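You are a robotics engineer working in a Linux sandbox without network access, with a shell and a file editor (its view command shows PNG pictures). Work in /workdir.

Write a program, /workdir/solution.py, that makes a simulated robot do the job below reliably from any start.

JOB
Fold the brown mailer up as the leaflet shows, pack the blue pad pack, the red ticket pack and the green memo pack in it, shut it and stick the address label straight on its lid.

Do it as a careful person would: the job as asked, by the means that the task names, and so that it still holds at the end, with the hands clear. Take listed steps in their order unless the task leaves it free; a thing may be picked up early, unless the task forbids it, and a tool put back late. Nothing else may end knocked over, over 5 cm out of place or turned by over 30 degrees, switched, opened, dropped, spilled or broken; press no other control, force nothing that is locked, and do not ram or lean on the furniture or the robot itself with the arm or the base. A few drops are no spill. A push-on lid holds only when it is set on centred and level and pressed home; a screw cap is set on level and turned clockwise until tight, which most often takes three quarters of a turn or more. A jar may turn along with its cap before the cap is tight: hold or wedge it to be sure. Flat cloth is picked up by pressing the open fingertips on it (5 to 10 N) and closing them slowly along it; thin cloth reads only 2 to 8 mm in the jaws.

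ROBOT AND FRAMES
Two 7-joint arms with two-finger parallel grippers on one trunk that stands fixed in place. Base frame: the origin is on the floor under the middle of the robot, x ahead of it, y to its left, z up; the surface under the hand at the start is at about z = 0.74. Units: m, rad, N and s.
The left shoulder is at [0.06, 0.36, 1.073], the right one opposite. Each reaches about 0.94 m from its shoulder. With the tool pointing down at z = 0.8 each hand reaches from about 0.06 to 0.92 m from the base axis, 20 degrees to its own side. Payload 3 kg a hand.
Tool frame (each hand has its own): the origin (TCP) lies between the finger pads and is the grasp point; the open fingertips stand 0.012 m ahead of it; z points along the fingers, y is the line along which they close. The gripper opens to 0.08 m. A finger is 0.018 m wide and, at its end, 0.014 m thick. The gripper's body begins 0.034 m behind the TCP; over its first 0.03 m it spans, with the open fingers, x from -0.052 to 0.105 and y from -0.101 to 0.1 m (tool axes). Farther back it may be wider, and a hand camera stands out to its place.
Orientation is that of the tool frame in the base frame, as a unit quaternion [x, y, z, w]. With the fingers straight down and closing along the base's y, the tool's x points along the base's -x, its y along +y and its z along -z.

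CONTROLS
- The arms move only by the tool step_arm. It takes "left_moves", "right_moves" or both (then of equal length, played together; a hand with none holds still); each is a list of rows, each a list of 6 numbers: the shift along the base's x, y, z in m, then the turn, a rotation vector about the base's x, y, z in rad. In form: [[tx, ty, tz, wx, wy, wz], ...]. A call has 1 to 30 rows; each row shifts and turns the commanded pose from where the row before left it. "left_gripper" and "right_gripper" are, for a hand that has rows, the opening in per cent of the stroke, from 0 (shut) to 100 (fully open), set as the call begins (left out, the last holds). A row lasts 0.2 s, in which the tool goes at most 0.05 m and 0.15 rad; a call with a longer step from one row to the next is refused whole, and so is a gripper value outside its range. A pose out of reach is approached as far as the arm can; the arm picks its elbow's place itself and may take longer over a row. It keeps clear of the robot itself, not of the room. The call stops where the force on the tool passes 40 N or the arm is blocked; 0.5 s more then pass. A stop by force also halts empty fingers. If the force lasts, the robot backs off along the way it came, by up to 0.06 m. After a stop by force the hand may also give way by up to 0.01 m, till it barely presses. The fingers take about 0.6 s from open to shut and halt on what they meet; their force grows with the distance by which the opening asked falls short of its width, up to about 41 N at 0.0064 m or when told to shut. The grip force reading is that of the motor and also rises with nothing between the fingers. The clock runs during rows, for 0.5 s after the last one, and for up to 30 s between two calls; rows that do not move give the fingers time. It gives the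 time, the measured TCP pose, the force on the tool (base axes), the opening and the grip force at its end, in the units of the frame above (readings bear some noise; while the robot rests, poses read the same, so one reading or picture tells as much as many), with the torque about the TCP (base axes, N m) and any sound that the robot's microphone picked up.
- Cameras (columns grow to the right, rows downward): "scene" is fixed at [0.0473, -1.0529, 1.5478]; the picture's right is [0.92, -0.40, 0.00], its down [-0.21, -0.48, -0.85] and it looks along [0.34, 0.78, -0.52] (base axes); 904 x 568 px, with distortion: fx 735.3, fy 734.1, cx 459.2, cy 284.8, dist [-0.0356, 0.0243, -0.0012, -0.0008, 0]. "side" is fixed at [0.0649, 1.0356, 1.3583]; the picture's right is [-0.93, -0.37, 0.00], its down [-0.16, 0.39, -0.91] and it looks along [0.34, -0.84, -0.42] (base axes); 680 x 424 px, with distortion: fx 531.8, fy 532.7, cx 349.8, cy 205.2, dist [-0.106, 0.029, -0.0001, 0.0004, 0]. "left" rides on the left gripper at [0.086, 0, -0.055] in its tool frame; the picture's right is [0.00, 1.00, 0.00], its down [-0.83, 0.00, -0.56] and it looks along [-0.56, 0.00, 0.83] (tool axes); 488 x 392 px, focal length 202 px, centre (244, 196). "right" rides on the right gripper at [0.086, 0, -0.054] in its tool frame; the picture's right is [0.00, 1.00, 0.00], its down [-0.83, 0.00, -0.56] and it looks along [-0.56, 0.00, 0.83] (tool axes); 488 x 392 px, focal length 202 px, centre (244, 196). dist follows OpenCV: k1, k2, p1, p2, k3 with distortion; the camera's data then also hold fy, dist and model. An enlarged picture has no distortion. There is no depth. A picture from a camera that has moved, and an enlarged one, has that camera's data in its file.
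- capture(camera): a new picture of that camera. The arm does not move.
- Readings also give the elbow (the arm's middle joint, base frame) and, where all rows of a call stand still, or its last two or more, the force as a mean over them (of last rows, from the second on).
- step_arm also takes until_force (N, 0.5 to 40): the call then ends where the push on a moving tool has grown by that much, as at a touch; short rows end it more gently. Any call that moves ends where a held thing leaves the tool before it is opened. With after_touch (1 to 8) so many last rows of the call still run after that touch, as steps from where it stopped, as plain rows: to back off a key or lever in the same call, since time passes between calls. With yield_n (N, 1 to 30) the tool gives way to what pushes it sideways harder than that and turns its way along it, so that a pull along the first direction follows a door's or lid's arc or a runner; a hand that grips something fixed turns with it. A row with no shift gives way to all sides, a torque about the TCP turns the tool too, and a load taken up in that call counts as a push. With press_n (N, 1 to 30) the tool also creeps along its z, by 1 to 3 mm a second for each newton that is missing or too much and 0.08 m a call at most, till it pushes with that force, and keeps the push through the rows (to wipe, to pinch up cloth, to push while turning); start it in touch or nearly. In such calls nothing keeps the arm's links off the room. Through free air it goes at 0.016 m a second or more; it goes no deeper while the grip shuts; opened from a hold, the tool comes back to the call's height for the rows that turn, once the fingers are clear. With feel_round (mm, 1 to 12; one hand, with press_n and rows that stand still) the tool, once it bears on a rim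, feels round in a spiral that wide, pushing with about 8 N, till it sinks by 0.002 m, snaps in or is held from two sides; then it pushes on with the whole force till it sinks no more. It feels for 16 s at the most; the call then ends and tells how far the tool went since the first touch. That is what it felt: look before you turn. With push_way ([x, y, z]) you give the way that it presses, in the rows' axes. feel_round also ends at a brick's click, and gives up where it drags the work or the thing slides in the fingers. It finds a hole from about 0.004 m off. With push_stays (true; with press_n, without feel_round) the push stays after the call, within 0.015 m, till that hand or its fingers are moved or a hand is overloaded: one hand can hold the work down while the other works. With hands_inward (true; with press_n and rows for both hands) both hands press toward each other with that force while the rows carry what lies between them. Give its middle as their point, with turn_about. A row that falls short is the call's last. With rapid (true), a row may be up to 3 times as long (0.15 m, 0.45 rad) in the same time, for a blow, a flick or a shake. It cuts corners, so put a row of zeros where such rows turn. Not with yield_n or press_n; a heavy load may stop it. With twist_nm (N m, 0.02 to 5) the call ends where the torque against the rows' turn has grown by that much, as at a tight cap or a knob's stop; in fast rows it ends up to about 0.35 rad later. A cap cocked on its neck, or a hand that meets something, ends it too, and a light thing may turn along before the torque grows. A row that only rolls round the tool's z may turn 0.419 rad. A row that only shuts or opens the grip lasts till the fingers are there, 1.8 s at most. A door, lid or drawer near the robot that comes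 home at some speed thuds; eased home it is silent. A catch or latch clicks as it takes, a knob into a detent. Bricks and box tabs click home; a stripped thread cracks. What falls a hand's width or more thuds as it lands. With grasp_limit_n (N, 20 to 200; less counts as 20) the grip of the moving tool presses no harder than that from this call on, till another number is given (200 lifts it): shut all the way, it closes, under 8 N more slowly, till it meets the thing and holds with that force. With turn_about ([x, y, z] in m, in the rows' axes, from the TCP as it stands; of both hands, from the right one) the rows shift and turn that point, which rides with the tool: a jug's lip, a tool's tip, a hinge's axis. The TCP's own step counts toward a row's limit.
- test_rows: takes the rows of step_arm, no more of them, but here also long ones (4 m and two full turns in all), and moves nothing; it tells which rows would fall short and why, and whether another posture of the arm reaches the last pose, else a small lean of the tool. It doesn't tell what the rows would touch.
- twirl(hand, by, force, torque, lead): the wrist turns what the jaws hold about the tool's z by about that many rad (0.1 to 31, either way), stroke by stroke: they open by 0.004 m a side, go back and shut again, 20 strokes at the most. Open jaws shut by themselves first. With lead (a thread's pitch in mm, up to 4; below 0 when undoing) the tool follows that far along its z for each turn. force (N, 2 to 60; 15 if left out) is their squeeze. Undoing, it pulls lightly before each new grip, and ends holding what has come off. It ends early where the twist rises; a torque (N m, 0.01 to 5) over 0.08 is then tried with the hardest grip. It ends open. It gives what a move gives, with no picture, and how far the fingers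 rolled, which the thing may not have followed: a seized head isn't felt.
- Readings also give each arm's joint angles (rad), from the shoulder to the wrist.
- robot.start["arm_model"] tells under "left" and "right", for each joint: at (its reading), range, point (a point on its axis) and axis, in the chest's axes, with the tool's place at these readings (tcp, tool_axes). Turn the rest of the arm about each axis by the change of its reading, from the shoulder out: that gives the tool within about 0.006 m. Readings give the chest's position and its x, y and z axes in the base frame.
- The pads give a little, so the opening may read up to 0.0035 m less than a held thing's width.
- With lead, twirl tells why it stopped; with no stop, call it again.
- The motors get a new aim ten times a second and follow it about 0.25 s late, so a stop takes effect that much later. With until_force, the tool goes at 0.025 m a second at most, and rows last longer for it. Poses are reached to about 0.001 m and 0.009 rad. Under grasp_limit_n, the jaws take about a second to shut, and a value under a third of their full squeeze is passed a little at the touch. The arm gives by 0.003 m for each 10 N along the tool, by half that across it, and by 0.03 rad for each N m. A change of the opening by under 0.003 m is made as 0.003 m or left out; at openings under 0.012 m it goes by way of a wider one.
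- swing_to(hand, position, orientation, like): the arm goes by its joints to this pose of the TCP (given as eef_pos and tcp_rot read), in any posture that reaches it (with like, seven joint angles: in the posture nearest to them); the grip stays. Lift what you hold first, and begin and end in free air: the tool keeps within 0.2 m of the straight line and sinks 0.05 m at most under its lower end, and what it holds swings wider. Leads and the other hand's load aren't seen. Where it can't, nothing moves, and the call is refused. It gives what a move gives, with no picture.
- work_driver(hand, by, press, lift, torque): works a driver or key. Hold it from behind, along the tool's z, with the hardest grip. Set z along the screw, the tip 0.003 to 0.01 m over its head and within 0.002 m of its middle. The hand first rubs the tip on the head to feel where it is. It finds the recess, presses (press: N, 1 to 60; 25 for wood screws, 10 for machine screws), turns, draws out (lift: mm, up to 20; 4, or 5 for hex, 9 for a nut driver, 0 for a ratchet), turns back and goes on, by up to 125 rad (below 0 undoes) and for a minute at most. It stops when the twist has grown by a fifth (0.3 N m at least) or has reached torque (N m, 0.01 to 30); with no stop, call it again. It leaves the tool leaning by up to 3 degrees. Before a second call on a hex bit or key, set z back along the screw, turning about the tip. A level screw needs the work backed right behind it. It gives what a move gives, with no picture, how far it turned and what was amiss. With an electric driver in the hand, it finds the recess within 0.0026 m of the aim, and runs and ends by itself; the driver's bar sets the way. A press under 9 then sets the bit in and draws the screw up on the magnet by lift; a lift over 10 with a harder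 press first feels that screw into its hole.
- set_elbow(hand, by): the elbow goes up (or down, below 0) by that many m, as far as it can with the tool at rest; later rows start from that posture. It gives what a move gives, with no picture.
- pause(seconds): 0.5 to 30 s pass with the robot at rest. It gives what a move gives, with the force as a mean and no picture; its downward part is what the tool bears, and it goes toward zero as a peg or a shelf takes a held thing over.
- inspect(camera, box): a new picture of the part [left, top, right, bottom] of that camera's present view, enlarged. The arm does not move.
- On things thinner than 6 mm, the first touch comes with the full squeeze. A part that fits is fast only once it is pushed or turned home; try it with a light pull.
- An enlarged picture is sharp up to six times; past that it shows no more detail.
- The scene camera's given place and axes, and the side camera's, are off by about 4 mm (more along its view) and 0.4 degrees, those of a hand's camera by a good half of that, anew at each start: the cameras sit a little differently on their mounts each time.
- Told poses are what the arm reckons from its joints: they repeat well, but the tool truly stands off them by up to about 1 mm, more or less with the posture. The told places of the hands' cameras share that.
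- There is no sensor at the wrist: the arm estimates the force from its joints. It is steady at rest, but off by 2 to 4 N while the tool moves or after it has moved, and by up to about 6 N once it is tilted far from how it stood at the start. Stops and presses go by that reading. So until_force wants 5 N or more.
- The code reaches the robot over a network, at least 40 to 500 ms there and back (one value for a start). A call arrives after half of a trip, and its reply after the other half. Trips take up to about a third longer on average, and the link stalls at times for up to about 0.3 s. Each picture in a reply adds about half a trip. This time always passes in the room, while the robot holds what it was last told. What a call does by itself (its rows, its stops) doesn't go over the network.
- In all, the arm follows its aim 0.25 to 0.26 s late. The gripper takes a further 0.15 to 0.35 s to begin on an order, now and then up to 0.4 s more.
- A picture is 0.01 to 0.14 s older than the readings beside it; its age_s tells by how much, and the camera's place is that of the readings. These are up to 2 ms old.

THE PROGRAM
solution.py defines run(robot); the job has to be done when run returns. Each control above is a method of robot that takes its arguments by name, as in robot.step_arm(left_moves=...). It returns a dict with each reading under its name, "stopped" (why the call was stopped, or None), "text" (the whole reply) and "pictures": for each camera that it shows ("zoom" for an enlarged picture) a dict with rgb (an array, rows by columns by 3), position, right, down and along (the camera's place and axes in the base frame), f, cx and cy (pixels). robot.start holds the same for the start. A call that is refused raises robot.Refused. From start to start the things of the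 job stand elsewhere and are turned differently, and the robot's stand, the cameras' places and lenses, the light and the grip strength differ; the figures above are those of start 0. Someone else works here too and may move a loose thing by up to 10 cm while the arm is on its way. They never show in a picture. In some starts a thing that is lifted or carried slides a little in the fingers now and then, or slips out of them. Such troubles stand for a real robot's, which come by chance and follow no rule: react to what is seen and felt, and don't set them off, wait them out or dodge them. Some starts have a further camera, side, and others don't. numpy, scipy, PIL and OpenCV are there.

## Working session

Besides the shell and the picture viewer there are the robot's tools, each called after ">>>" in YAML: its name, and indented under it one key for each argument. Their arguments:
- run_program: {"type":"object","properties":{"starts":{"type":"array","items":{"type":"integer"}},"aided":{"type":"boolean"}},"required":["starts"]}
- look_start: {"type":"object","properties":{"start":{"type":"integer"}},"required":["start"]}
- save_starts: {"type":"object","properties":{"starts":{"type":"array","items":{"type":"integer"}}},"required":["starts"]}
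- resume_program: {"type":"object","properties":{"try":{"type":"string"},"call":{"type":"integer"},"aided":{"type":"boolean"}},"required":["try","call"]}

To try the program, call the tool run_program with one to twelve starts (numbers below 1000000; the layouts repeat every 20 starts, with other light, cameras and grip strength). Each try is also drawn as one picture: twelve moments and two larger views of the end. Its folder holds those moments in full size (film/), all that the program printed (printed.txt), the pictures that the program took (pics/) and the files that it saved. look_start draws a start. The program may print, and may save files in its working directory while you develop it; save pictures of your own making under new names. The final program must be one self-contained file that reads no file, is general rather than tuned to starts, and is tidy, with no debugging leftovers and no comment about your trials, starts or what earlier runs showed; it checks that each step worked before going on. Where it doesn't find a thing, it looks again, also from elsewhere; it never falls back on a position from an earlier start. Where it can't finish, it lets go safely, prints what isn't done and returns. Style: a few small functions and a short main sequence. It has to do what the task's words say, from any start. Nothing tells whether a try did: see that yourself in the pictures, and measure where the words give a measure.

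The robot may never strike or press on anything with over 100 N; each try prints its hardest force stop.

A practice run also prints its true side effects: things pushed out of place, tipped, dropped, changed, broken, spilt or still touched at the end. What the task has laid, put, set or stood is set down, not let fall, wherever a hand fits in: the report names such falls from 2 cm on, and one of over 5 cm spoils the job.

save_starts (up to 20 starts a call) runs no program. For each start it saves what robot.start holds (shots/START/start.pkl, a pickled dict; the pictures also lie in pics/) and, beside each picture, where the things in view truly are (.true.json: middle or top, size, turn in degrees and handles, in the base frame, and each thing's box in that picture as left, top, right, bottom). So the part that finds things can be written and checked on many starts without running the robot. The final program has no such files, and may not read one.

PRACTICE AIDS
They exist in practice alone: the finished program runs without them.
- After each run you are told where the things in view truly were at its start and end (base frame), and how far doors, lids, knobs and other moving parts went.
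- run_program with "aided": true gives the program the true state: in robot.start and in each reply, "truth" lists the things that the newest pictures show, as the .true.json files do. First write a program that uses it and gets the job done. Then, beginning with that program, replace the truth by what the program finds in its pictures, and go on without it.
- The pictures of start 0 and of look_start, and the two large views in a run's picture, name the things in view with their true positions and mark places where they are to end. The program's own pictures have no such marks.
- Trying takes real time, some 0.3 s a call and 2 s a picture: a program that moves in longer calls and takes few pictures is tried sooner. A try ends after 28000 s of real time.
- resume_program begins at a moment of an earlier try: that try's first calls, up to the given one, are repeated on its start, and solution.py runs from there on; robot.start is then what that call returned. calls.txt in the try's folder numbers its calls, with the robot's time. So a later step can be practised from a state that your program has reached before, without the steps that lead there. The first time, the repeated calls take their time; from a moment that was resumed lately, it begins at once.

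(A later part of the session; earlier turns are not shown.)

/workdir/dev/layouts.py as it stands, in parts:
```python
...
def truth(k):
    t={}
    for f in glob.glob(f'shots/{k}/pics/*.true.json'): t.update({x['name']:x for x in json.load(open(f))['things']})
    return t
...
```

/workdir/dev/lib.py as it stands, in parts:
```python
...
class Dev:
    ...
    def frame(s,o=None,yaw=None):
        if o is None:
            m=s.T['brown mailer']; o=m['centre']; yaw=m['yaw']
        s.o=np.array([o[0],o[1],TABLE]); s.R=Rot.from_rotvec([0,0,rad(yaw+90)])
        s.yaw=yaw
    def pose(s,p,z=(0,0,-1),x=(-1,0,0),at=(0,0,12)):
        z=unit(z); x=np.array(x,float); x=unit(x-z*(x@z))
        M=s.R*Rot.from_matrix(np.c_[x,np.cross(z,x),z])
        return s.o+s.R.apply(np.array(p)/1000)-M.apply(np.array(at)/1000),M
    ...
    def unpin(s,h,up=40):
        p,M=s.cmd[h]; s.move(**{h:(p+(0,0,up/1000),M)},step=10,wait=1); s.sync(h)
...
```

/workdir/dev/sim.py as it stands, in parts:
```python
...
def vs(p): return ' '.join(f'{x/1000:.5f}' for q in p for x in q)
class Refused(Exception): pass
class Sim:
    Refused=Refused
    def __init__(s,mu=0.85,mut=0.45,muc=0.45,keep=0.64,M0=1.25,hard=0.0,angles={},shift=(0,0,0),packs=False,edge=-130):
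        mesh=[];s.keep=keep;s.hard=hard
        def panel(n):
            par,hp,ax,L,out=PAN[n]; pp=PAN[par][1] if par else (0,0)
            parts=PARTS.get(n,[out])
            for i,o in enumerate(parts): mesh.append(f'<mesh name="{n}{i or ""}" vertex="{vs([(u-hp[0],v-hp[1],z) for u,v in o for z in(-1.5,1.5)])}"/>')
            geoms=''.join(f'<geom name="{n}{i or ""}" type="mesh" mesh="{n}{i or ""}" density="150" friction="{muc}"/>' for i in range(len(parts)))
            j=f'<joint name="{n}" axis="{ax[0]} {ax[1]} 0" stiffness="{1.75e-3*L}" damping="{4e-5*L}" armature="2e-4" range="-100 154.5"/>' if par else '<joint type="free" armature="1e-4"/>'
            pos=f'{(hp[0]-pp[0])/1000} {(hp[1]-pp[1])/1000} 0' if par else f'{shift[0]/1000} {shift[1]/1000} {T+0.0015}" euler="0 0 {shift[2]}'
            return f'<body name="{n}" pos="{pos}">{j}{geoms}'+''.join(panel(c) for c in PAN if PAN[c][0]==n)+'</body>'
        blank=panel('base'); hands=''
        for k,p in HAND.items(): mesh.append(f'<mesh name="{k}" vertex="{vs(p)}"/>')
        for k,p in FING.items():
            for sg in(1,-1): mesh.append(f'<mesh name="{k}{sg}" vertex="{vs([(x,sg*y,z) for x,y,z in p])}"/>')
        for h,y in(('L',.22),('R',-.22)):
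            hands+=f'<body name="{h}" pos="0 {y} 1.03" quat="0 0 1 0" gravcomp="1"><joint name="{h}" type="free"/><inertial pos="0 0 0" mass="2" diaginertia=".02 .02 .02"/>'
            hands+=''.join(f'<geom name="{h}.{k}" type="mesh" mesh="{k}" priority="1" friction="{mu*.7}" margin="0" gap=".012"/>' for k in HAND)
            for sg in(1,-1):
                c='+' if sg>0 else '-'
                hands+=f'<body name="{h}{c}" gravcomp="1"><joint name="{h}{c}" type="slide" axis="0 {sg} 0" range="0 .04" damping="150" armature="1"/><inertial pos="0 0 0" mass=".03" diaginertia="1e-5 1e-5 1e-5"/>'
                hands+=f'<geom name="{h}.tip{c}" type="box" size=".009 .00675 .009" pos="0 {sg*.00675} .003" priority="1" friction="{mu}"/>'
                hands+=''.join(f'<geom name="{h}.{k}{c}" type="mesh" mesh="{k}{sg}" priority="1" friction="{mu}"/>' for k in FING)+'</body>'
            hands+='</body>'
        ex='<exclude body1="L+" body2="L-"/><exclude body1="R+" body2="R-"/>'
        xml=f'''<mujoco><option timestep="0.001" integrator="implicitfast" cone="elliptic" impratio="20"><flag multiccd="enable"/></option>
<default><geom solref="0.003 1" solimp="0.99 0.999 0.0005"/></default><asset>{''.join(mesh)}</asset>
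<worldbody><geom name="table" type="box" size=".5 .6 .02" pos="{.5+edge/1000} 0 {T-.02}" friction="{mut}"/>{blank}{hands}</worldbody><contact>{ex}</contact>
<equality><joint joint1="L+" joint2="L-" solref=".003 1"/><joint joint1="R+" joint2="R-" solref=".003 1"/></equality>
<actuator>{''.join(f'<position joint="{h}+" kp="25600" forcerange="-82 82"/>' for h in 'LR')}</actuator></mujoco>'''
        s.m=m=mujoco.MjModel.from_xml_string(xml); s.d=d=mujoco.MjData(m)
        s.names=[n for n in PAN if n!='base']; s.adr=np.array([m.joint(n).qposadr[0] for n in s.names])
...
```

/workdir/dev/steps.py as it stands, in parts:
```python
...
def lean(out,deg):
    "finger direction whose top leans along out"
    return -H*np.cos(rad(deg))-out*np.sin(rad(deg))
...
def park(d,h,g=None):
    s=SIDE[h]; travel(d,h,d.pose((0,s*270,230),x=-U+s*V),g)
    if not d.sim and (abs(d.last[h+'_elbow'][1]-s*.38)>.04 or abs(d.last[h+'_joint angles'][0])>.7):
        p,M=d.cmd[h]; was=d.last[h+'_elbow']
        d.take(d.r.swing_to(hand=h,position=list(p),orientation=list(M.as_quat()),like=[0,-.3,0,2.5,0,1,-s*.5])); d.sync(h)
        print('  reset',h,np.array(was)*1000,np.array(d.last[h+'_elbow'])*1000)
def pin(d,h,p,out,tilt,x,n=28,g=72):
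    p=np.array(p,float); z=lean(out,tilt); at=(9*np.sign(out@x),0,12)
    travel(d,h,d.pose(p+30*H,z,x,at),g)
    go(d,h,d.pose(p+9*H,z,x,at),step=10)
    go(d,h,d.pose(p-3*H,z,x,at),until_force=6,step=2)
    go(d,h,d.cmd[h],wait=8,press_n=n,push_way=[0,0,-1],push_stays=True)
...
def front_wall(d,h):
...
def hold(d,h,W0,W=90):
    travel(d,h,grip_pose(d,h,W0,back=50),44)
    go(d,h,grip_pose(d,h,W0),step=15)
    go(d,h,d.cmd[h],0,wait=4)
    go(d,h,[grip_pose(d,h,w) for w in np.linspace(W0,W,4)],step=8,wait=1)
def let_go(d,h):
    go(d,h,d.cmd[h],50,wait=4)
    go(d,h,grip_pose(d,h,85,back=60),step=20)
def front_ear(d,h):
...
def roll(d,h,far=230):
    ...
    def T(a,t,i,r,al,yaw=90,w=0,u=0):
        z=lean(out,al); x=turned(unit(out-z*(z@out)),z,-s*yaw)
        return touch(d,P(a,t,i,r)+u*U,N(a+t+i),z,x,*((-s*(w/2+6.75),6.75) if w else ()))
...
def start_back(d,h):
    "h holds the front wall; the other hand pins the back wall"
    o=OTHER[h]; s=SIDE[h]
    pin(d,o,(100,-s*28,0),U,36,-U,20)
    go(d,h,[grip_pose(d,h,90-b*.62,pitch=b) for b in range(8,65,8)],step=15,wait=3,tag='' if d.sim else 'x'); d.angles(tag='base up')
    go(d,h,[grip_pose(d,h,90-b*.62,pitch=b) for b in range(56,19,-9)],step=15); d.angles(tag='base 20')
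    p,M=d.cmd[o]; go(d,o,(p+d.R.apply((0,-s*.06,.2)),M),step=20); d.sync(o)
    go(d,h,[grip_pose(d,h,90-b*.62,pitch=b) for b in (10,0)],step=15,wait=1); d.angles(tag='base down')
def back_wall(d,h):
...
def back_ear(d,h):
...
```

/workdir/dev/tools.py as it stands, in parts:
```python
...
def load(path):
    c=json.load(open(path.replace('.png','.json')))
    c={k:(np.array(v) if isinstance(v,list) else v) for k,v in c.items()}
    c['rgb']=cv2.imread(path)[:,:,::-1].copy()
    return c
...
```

>>> resume_program:
  try: "030_start18"
  call: 74
  aided: true

```text
start 18: the program crashed; ended at 168 s after 7 calls; force stops 0; side effects: none; picture: runs/033_start18/film.png
truly, at the start (base frame, m): brown mailer middle [0.395, -0.028, 0.741], turned -95.0 degrees; blue pad pack middle [0.601, 0.227, 0.748], turned -161.0 degrees; brown mailer inside top [0.399, -0.029, 0.743], turned -95.0 degrees; red ticket pack middle [0.578, 0.139, 0.748], turned 178.0 degrees; green memo pack middle [0.365, 0.236, 0.748], turned -151.0 degrees; address label middle [0.562, -0.269, 0.816], turned -122.0 degrees; label feeder middle [0.606, -0.298, 0.777], turned -122.0 degrees; brown mailer right lid wing middle [0.558, -0.14, 0.741], turned to 0.0 degrees (shut 90.0, open 0.0); brown mailer right back ear middle [0.472, -0.138, 0.741], turned to 0.0 degrees (shut 90.0, open 0.0); brown mailer tuck flap middle [0.648, -0.049, 0.741], turned to -0.0 degrees (shut 90.0, open 0.0); brown mailer lid middle [0.567, -0.043, 0.741], turned to -0.0 degrees (shut 90.0, open 0.0); brown mailer left inner wall middle [0.411, 0.167, 0.741], turned to -0.0 degrees (shut 90.0, open 0.0); brown mailer back wall middle [0.482, -0.036, 0.741], turned to -0.0 degrees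 (shut 90.0, open 0.0); brown mailer left wall top middle [0.408, 0.129, 0.741], turned to -0.0 degrees (shut 90.0, open 0.0); brown mailer right wall top middle [0.382, -0.186, 0.741], turned to -0.0 degrees (shut 90.0, open 0.0); brown mailer right outer wall middle [0.385, -0.147, 0.741], turned to -0.0 degrees (shut 90.0, open 0.0)
truly, at the end (base frame, m): brown mailer middle [0.367, -0.032, 0.742], turned -97.0 degrees; blue pad pack middle [0.601, 0.227, 0.748], turned -161.0 degrees; brown mailer inside top [0.371, -0.032, 0.743], turned -97.0 degrees; red ticket pack middle [0.578, 0.139, 0.748], turned 178.0 degrees; green memo pack middle [0.362, 0.241, 0.748], turned -156.0 degrees; address label middle [0.562, -0.269, 0.816], turned -122.0 degrees; brown mailer right lid wing middle [0.429, -0.138, 0.86], turned to 0.1 degrees (shut 90.0, open 0.0); brown mailer tuck flap middle [0.454, -0.042, 0.941], turned to 0.3 degrees (shut 90.0, open 0.0); brown mailer right front ear middle [0.299, -0.127, 0.775], turned to -0.8 degrees (shut 90.0, open 0.0); brown mailer lid middle [0.44, -0.04, 0.86], turned to 1.3 degrees (shut 90.0, open 0.0); brown mailer left lid wing middle [0.452, 0.057, 0.86], turned to -1.1 degrees (shut 90.0, open 0.0); brown mailer right back ear middle [0.413, -0.14, 0.775], turned to -1.4 degrees (shut 90.0, open 0.0); brown mailer front wall middle [0.311, -0.025, 0.776], turned to 81.9 degrees (shut 90.0, open 0.0); brown mailer right outer wall middle [0.353, -0.15, 0.742], turned to 0.0 degrees (shut 90.0, open 0.0); brown mailer right wall top middle [0.349, -0.188, 0.742], turned to -0.4 degrees (shut 90.0, open 0.0); brown mailer left inner wall middle [0.391, 0.163, 0.742], turned to 0.2 degrees (shut 90.0, open 0.0)
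truly, parts that move: brown mailer right lid wing turns from 90 (shut) to 0 (open) degrees: 0 at the start, 0 to 0.1 on the way, 0.1 at the end; brown mailer right back ear turns from 90 (shut) to 0 (open) degrees: 0 at the start, -4.1 to 0.1 on the way, -1.4 at the end; brown mailer tuck flap turns from 90 (shut) to 0 (open) degrees: -0 at the start, -0 to 0.3 on the way, 0.3 at the end; brown mailer lid turns from 90 (shut) to 0 (open) degrees: -0 at the start, -0 to 12.2 on the way, 1.3 at the end; brown mailer left inner wall turns from 90 (shut) to 0 (open) degrees: -0 at the start, -0 to 0.2 on the way, 0.2 at the end; brown mailer back wall turns from 90 (shut) to 0 (open) degrees: -0 at the start, -0 to 79 on the way, 79 at the end; brown mailer left wall top turns from 90 (shut) to 0 (open) degrees: -0 at the start, -0 to 0.2 on the way, 0.2 at the end; brown mailer right wall top turns from 90 (shut) to 0 (open) degrees: -0 at the start, -0.4 to 1.3 on the way, -0.4 at the end
  reset left [ -14.8  329.  1388.8] [  -4.   361.1 1392.9]
  reset right [-117.9 -157.  1255.9] [ -84.2 -458.9 1348.8]
  SHORT  ['right hand out of reach, approached as far as the arm can: row 7 (row 7: joint 4 at its end (1 is at the shoulder); short by 0.02 m and 0.087 rad)']
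Traceback (most recent call last):
  File "solution.py", line 262, in run
    hold(d,'right',78); d.angles(tag='held')
    ~~~~^^^^^^^^^^^^^^
  File "solution.py", line 166, in hold
    travel(d,h,grip_pose(d,h,W0,back=50),44)
    ~~~~~~^^^^^^^^^^^^^^^^^^^^^^^^^^^^^^^^^^
  File "solution.py", line 123, in travel
    go(d,h,[(np.r_[p[:2],z],M),(np.r_[q[:2],z],N),pose],g,step=45,turn=.14)
    ~~^^^^^^^^^^^^^^^^^^^^^^^^^^^^^^^^^^^^^^^^^^^^^^^^^^^^^^^^^^^^^^^^^^^^^
  File "solution.py", line 119, in go
    return d.move(**{h:w},**kw)
           ~~~~~~^^^^^^^^^^^^^^
  File "solution.py", line 59, in move
    if s.strict: raise RuntimeError('short')
                 ^^^^^^^^^^^^^^^^^^^^^^^^^^^
RuntimeError: short
```

```bash
cd /workdir && cat > dev/kin.py <<'EOF'
"""Kinematic dry-run robot: min-norm IK as in the real controller; logs joint margins and arm gaps."""
import numpy as np, pickle, sys
from scipy.spatial.transform import Rotation as Rot
MODEL=pickle.load(open('/workdir/shots/0/start.pkl','rb'))['arm_model']; CH=np.array([0,0,1.0731])
I3=np.eye(3)
class Arm:
    def __init__(s,h):
        m=MODEL[h]; s.q0=np.array(m['at']); s.q=s.q0.copy(); s.lim=np.array(m['range']); s.P=np.array(m['point'])+CH
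        s.A=np.array(m['axis']); s.A/=np.linalg.norm(s.A,axis=1)[:,None]; s.tcp=np.array(m['tcp'])+CH; s.M=np.array(m['tool_axes']).T
        s.K=np.array([[[0,-a[2],a[1]],[a[2],0,-a[0]],[-a[1],a[0],0]] for a in s.A]); s.K2=s.K@s.K
    def fk(s,q):
        t=(q-s.q0)[:,None,None]; Rs=I3+np.sin(t)*s.K+(1-np.cos(t))*s.K2
        R=I3; t=np.zeros(3); P=np.empty((7,3)); A=np.empty((7,3))
        for i in range(7):
            P[i]=R@s.P[i]+t; A[i]=R@s.A[i]; R=R@Rs[i]; t=P[i]-R@s.P[i]
        return R@s.tcp+t,R@s.M,P,A
    def ik(s,p,M,n=8,like=None):
        q=s.q.copy()
        for k in range(n):
            x,R,P,A=s.fk(q); D=M@R.T; w=np.array([D[2,1]-D[1,2],D[0,2]-D[2,0],D[1,0]-D[0,1]])/2; e=np.r_[p-x,w*.2]
            if np.abs(e).max()<1e-4 and like is None: break
            J=np.r_[np.cross(A,x-P).T,A.T*.2]
            for t in range(3):
                Ji=J.T@np.linalg.inv(J@J.T+1e-5*np.eye(6)); dq=Ji@e
                if like is not None: dq+=(np.eye(7)-Ji@J)@(like-q)*.4
                dq*=min(1,.3/(np.abs(dq).max()+1e-9))
                bad=((q+dq<s.lim[:,0])|(q+dq>s.lim[:,1]))&(np.abs(J).sum(0)>0)
                if not bad.any(): break
                J[:,bad]=0
            q=np.clip(q+dq,*s.lim.T)
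        s.q=q; return np.abs(e).max()
    def goto(s,p,M):
        x,R,_,_=s.fk(s.q); w=Rot.from_matrix(M@R.T).as_rotvec(); n=int(max(np.linalg.norm(p-x)/.02,np.linalg.norm(w)/.07))+1
        for k in range(1,n+1): e=s.ik(x+(p-x)*k/n,Rot.from_rotvec(w*k/n).as_matrix()@R)
        return e
    def parts(s):
        x,R,P,A=s.fk(s.q); L=np.linspace; T=lambda *v:x+R@np.array(v)/1000
        return {'upper':(L(P[1],P[3],6),.06),'fore':(L(P[3],P[4],9),.055),'l6':(L(P[4],T(0,0,-207),4),.05),'l7':(L(T(0,0,-225),T(0,0,-125),5),.045),
                'body':(np.r_[L(T(0,-78,-57),T(0,78,-57),8),L(T(0,-78,-78),T(0,78,-78),8)],.024),'box':(L(T(-32,-6,-63),T(-32,6,-63),2),.022),'cam':(T(92,0,-64)[None],.017)}
def gaps(a,b):
    A,B=a.parts(),b.parts()
    return {(i,j):1000*(np.linalg.norm(p[:,None]-q,axis=2).min()-r-t) for i,(p,r) in A.items() for j,(q,t) in B.items()}
if __name__=='__main__':
    np.set_printoptions(precision=2,suppress=True,linewidth=200)
    G={}; exec(open('dev/lib.py').read()+open('dev/steps.py').read(),G); np.set_printoptions(precision=2)
    class D(G['Dev']):
        def __init__(s): s.frame((.395,-.028),-95)
    d=D(); U,V,H=np.eye(3); lean=G['lean']
    a=Arm('left'); a.q=np.array([0.05,-0.37,0.06,2.48,0.03,1.03,0.09])
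    for t,(p,M) in [('mid',d.pose((0,100,250))),('x out',d.pose((0,100,250),x=V)),('lean',d.pose((0,100,250),lean(V,36),V)),('mid',d.pose((0,100,250))),('x in',d.pose((0,100,250),lean(V,55),-V)),('mid',d.pose((0,100,250))),('fwd',d.pose((40,100,250),lean(-U,40),-U)),('mid',d.pose((0,100,250)))]:
        a.goto(p,M.as_matrix()); print(t,a.q,a.fk(a.q)[2][3])
    l,r=Arm('left'),Arm('right'); l.q=np.array([-1.473,-0.663,2.463,2.271,2.634,-0.063,-1.6]); r.q=np.array([-0.836,-0.731,1.855,2.805,2.225,0.99,-2.29])
    print(sorted((round(v),k) for k,v in gaps(l,r).items())[:6]); print(l.fk(l.q)[2],r.fk(r.q)[2])
EOF
python dev/kin.py
```

```text
mid [ 0.28 -0.22  0.42  2.49  0.12  0.86  0.52] [0.05 0.33 1.4 ]
x out [ 0.44 -0.21  0.25  2.49  0.07  0.86 -1.01] [0.06 0.34 1.4 ]
lean [ 0.63 -0.28 -0.06  2.66  0.94  0.68 -1.82] [0.06 0.37 1.4 ]
mid [ 0.14 -0.24  0.55  2.49  0.16  0.86  0.49] [0.05 0.32 1.4 ]
x in [ 0.12 -0.25  0.31  2.67  1.41  0.97  0.88] [0.06 0.34 1.4 ]
mid [ 0.14 -0.24  0.55  2.49  0.16  0.86  0.49] [0.05 0.32 1.4 ]
fwd [-0.35 -0.47  1.07  2.77 -0.35  0.05  1.04] [-0.02  0.26  1.37]
mid [ 0.21 -0.23  0.49  2.49  0.14  0.86  0.5 ] [0.05 0.32 1.4 ]
[(39, ('fore', 'fore')), (44, ('fore', 'l6')), (44, ('l6', 'fore')), (46, ('body', 'box')), (47, ('fore', 'box')), (49, ('l6', 'l6'))]
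[[ 0.06  0.36  1.07]
 [ 0.06  0.36  1.07]
 [ 0.04  0.17  1.32]
 [ 0.09  0.11  1.28]
 [ 0.29 -0.01  0.97]
 [ 0.29 -0.01  0.97]
 [ 0.35  0.07  0.88]] [[ 0.06 -0.36  1.07]
 [ 0.06 -0.36  1.07]
 [-0.08 -0.2   1.31]
 [-0.03 -0.14  1.29]
 [ 0.23 -0.14  1.01]
 [ 0.23 -0.14  1.01]
 [ 0.3  -0.13  0.88]]
```

```bash
cd /workdir
python - <<'EOF'
s=open('dev/kin.py').read()
a=s.index("if __name__")
s=s[:a]+'''class Refused(Exception): pass
class Dry:
    Refused=Refused
    def __init__(s,x,y,yaw):
        s.box=(x,y,yaw); s.arm={h:Arm(h) for h in ('left','right')}; s.cmd={h:list(a.fk(a.q)[:2]) for h,a in s.arm.items()}; s.w={h:.08 for h in s.arm}
        s.t=0; s.reset(); s.start=s.reply()
    def reset(s): s.err=0; s.margin=(9,''); s.gap=(999,''); s.plate=999
    def reply(s):
        r={'time_s':s.t,'stopped':None,'text':'','pictures':{},'truth':[{'name':'brown mailer','centre':[s.box[0],s.box[1],.7415],'yaw':s.box[2]-90,'tilt':0}]}
        for h,a in s.arm.items():
            r[h+'_eef_pos']=s.cmd[h][0].copy(); r[h+'_tcp_rot']=Rot.from_matrix(s.cmd[h][1]).as_quat(); r[h+'_force']=np.zeros(3); r[h+'_gripper_width']=s.w[h]
            r[h+'_joint angles']=a.q.copy(); r[h+'_elbow']=a.fk(a.q)[2][3]
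        return r
    def capture(s,camera): return {'truth':s.reply()['truth']}
    def pause(s,seconds): return s.reply()
    def check(s):
        g=gaps(*s.arm.values()); k=min(g,key=lambda k:g[k]+25*({'body','box','cam'}>=set(k))); s.gap=min(s.gap,(g[k]+25*({'body','box','cam'}>=set(k)),'-'.join(k)))
    def step_arm(s,left_moves=None,right_moves=None,**kw):
        M={h:m for h,m in (('left',left_moves),('right',right_moves)) if m is not None}; n=len(next(iter(M.values()))); moved=0
        for k in range(n):
            for h,m in M.items():
                if not any(m[k]): continue
                c=s.cmd[h]; c[0]=c[0]+m[k][:3]; c[1]=Rot.from_rotvec(m[k][3:]).as_matrix()@c[1]; a=s.arm[h]
                s.err=max(s.err,a.ik(*c)); d=np.minimum(a.q-a.lim[:,0],a.lim[:,1]-a.q); s.margin=min(s.margin,(d.min(),h[0]+str(d.argmin()+1)))
                moved+=np.linalg.norm(m[k][:3])+.3*np.linalg.norm(m[k][3:])
            if moved>.04: s.check(); moved=0
        s.check(); s.t+=.2*n+.7
        return s.reply()
    def swing_to(s,hand,position,orientation,like=None):
        a=s.arm[hand]; c=s.cmd[hand]=[np.array(position),Rot.from_quat(orientation).as_matrix()]
        a.q=np.array(like,float); a.goto(*c); a.ik(*c,n=15,like=np.array(like)); s.err=max(s.err,a.ik(*c)); s.t+=6
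        return s.reply()
'''
open('dev/kin.py','w').write(s)
EOF
cat > dev/scan.py <<'EOF'
import sys,numpy as np,io,contextlib
sys.path.insert(0,'/workdir/dev'); from kin import *
from multiprocessing import Pool
G={}; exec(open('dev/lib.py').read()+open('dev/steps.py').read(),G); globals().update({k:v for k,v in G.items() if k[0]!='_' and k not in('Arm','gaps')})
def stages(d):
    yield 'front',lambda:(park(d,'left'),pin(d,'right',(45,-15,0),U,36,-U),front_wall(d,'left'),park(d,'left'),d.unpin('right'),park(d,'right'))
    yield 'E',lambda:(hold(d,'right',78),start_back(d,'right'))
    yield 'sweep',lambda:(back_wall(d,'left'),park(d,'left'),d.unpin('right'),park(d,'right'))
    yield 'Lears',lambda:(hold(d,'right',78),back_ear(d,'left'),front_ear(d,'left'),park(d,'left'))
    yield 'Lroll',lambda:(roll(d,'left'),park(d,'left'),let_go(d,'right'),park(d,'right'))
def one(b):
    r=Dry(*b); d=Dev(r); d.frame(); d.angles=lambda *a,**k:0; out=[]
    with contextlib.redirect_stdout(io.StringIO()):
        park(d,'right'); park(d,'left')
        for n,f in stages(d):
            r.reset(); f()
            out.append(f"{n}:"+(f"ERR{r.err*1000:.0f}{r.margin[1]}" if r.err>.002 else f"{r.margin[0]:.2f}{r.margin[1]}")+f"/{r.gap[0]:.0f}{r.gap[1] if r.gap[0]<48 else ''}")
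    return b,out
if __name__=='__main__':
    B=eval(sys.argv[1])
    for b,o in Pool(2).imap(one,B): print(b,' '.join(f'{x:26}' for x in o))
EOF
time python dev/scan.py "[(x,y,0) for x in (.33,.38,.43,.48,.53) for y in (-.12,0,.12)]"
python - <<'EOF'
import sys; sys.path.insert(0,'/workdir/dev')
print(open('/workdir/dev/layouts.py').read()[:1800])
EOF
```

```text
(0.33, -0.12, 0) front:0.02r4/34box-cam     E:ERR39r4/71               sweep:ERR54r5/180          Lears:ERR71l6/62           Lroll:ERR40r6/38body-body 
(0.33, 0, 0) front:0.02l4/34box-cam     E:0.00r4/63                sweep:0.05l4/194           Lears:ERR40l4/62           Lroll:0.01l4/38body-body  
(0.33, 0.12, 0) front:ERR30l7/34box-cam    E:ERR96r1/63               sweep:ERR54l4/194          Lears:ERR105l6/171         Lroll:ERR69l4/98          
(0.38, -0.12, 0) front:0.00l7/34box-cam     E:ERR20r4/63               sweep:ERR49r5/194          Lears:ERR103r4/62          Lroll:ERR4r4/38body-body  
(0.38, 0, 0) front:0.08l4/34box-cam     E:ERR12r4/63               sweep:0.05r4/194           Lears:ERR105l5/97          Lroll:0.04r4/38body-body  
(0.38, 0.12, 0) front:ERR13l4/34box-cam    E:0.23l4/63                sweep:ERR4l4/194           Lears:ERR95l1/109          Lroll:ERR72r6/52          
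(0.43, -0.12, 0) front:0.00l7/34box-cam     E:0.00r4/63                sweep:0.09r4/175           Lears:ERR93r4/62           Lroll:0.08r4/38body-body  
(0.43, 0, 0) front:0.18l4/34box-cam     E:0.01r6/63                sweep:0.17r4/194           Lears:ERR120l1/95          Lroll:0.17r4/38body-body  
(0.43, 0.12, 0) front:0.02l4/34box-cam     E:0.35r4/63                sweep:0.13l4/194           Lears:0.00l5/62            Lroll:0.28l4/38body-body  
(0.48, -0.12, 0) front:0.00l7/34box-cam     E:0.10r6/63                sweep:0.29r4/194           Lears:ERR48l6/62           Lroll:0.16r4/38body-body  
(0.48, 0, 0) front:0.00l7/34box-cam     E:0.28r4/63                sweep:0.40l4/192           Lears:ERR54l5/65           Lroll:0.21r1/38body-body  
(0.48, 0.12, 0) front:0.02l4/34box-cam     E:0.48r4/63                sweep:0.27l4/194           Lears:ERR57l5/62           Lroll:0.44l4/38body-body  
(0.53, -0.12, 0) front:0.11l7/34box-cam     E:ERR30l2/73               sweep:ERR8l4/181           Lears:ERR35l6/62           Lroll:0.35r1/38body-body  
(0.53, 0, 0) front:0.00l7/34box-cam     E:0.43r4/63                sweep:0.52l4/194           Lears:ERR66l6/66           Lroll:ERR69l6/44fore-fore 
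(0.53, 0.12, 0) front:ERR112l7/34box-cam   E:0.60r4/63                sweep:0.42l4/194           Lears:ERR62l6/63           Lroll:0.59l4/38body-body  
import json,glob,pickle,sys,numpy as np,cv2
sys.path.insert(0,'dev'); from tools import *
def truth(k):
    t={}
    for f in glob.glob(f'shots/{k}/pics/*.true.json'): t.update({x['name']:x for x in json.load(open(f))['things']})
    return t
if __name__=='__main__':
    tiles=[]
    for k in range(20):
        t=truth(k); m=t['brown mailer']; o=np.array(m['centre'][:2])
        acc=None
        for cam in ('scene','side','left','right'):
            c=load(f'shots/{k}/pics/000_{cam}.png'); im,ok=ortho(c,o,0,(-.22,.42),(-.45,.45),.74,.003)
            hsv=cv2.cvtColor(im,cv2.COLOR_RGB2HSV); good=ok&(hsv[...,1]>50)
            if acc is None: acc=im*ok[...,None]; have=good
            else: put=good&~have; acc[put]=im[put]; have|=good
        cv2.putText(acc,str(k),(3,14),0,.5,(255,255,0),1); tiles.append(acc[:,:,::-1])
    cv2.imwrite('pics/a.png',np.vstack([np.hstack(tiles[i:i+5]) for i in range(0,20,5)]))

real	0m4.208s
user	0m7.877s
sys	0m0.065s
```

```bash
cd /workdir && python dev/layouts.py && cat dev/tools.py && python - <<'EOF'
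import sys; sys.path.insert(0,'dev')
from layouts import *
for k in range(20):
    t=truth(k); f=lambda n:"%.2f,%+.2f,%+4.0f"%(*t[n]['centre'][:2],(t[n]['yaw']+180)%180-90) if n in t else '-'
    print(k,' | '.join(f(n) for n in ('brown mailer','blue pad pack','red ticket pack','green memo pack','label feeder','address label')))
EOF
```

```text
import cv2, json, numpy as np
def load(path):
    c=json.load(open(path.replace('.png','.json')))
    c={k:(np.array(v) if isinstance(v,list) else v) for k,v in c.items()}
    c['rgb']=cv2.imread(path)[:,:,::-1].copy()
    return c
def project(c,P):
    d=np.asarray(P,float)-c['position']
    z=d@c['along']; x=d@c['right']/z; y=d@c['down']/z
    if 'dist' in c:
        k1,k2,p1,p2,k3=c['dist']; r2=x*x+y*y; g=1+k1*r2+k2*r2*r2+k3*r2**3
        x,y=x*g+2*p1*x*y+p2*(r2+2*x*x), y*g+p1*(r2+2*y*y)+2*p2*x*y
    return np.stack([c['cx']+c['f']*x,c['cy']+c.get('fy',c['f'])*y],-1)
def ortho(c,o,ang,ur,vr,z,res):
    u=np.arange(ur[1],ur[0],-res); v=np.arange(vr[1],vr[0],-res)
    U,V=np.meshgrid(u,v,indexing='ij')
    P=np.stack([o[0]+U*np.cos(ang)-V*np.sin(ang),o[1]+U*np.sin(ang)+V*np.cos(ang),U*0+z],-1)
    p=(project(c,P)-0.5).astype(np.float32)
    im=cv2.remap(c['rgb'],p[...,0],p[...,1],cv2.INTER_CUBIC)
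    h,w=c['rgb'].shape[:2]
    ok=(p[...,0]>=0)&(p[...,0]<=w-1)&(p[...,1]>=0)&(p[...,1]<=h-1)
    return im,ok
0 0.36,-0.10, -20 | 0.44,+0.20,  +7 | 0.60,+0.19,  -6 | 0.33,+0.20, -15 | 0.58,-0.33, +10 | 0.53,-0.34, +10
1 0.41,-0.01,  +2 | 0.54,+0.32, -79 | 0.58,+0.22, -76 | 0.34,+0.36, -25 | 0.55,-0.22, +15 | 0.50,-0.23, +15
2 0.44,+0.02, -19 | 0.64,+0.26, +84 | 0.64,+0.14, +73 | 0.40,+0.23,  -6 | 0.70,-0.28, +32 | 0.66,-0.30, +32
3 0.37,-0.02,  -5 | 0.56,+0.29, +77 | 0.64,+0.17, +75 | 0.34,+0.31, +68 | 0.58,-0.29, -18 | 0.53,-0.27, -18
4 0.53,+0.00, +13 | 0.63,+0.34, -59 | 0.63,+0.24, +89 | 0.44,+0.35, -35 | 0.69,-0.22,  +8 | 0.63,-0.23,  +8
5 0.41,+0.10,  -4 | 0.61,+0.41, -48 | 0.60,+0.28, -90 | 0.39,+0.38, -72 | 0.61,-0.17, +15 | 0.56,-0.19, +15
6 0.40,+0.11, -12 | 0.69,+0.35, -11 | 0.56,+0.31, +71 | 0.57,+0.42, -42 | 0.65,-0.15, +23 | 0.60,-0.17, +23
7 0.49,-0.13,  -1 | 0.75,+0.13, -42 | 0.39,+0.15,  +7 | 0.54,+0.17, -83 | 0.64,-0.33, -11 | 0.59,-0.32, -11
8 0.37,-0.05, -16 | 0.52,+0.23, -84 | 0.56,+0.13, -76 | 0.38,+0.26, -53 | 0.54,-0.31,  -2 | 0.48,-0.31,  -2
9 0.48,+0.09, -33 | 0.68,+0.35, +58 | 0.70,+0.24, -81 | 0.41,+0.32, +33 | - | 0.65,-0.21, -29
10 0.53,-0.01, -15 | 0.73,+0.25, +61 | 0.73,+0.14, -60 | 0.49,+0.24,  -7 | 0.70,-0.29,  +1 | 0.64,-0.29,  +1
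11 0.50,-0.03, -18 | 0.63,+0.30, -61 | 0.75,+0.20,  -8 | 0.42,+0.25, -31 | - | 0.69,-0.26, +14
12 0.45,-0.08, +14 | 0.60,+0.26, -62 | 0.62,+0.12, -87 | 0.42,+0.25, +11 | 0.71,-0.30, -28 | 0.66,-0.28, -28
13 0.48,-0.12,  +0 | 0.57,+0.22, -45 | 0.67,+0.10, -76 | 0.38,+0.18,  -6 | 0.62,-0.33,  +7 | 0.57,-0.33,  +7
14 0.40,+0.06, +15 | 0.64,+0.35, -67 | 0.60,+0.25, +75 | 0.39,+0.34, -19 | 0.62,-0.18, -21 | 0.57,-0.17, -21
15 0.45,-0.06, +21 | 0.69,+0.26, +35 | 0.64,+0.14, +84 | 0.42,+0.24, +42 | 0.68,-0.34,  +5 | 0.63,-0.34,  +5
16 0.48,+0.11, -28 | 0.66,+0.40, -19 | 0.53,+0.38, -57 | 0.36,+0.40, -33 | 0.60,-0.20, -16 | 0.55,-0.18, -16
17 0.38,-0.08, +13 | 0.48,+0.24,  +7 | 0.63,+0.24, -49 | 0.36,+0.25, -37 | 0.56,-0.31, +22 | 0.51,-0.33, +22
18 0.40,-0.03,  -5 | 0.60,+0.23, -71 | 0.58,+0.14, +88 | 0.36,+0.24, -61 | 0.61,-0.30, -32 | 0.56,-0.27, -32
19 0.50,+0.14, -16 | 0.68,+0.29, +55 | 0.44,+0.41, +11 | 0.63,+0.41,  +7 | 0.66,-0.19, +16 | 0.61,-0.20, +16
```

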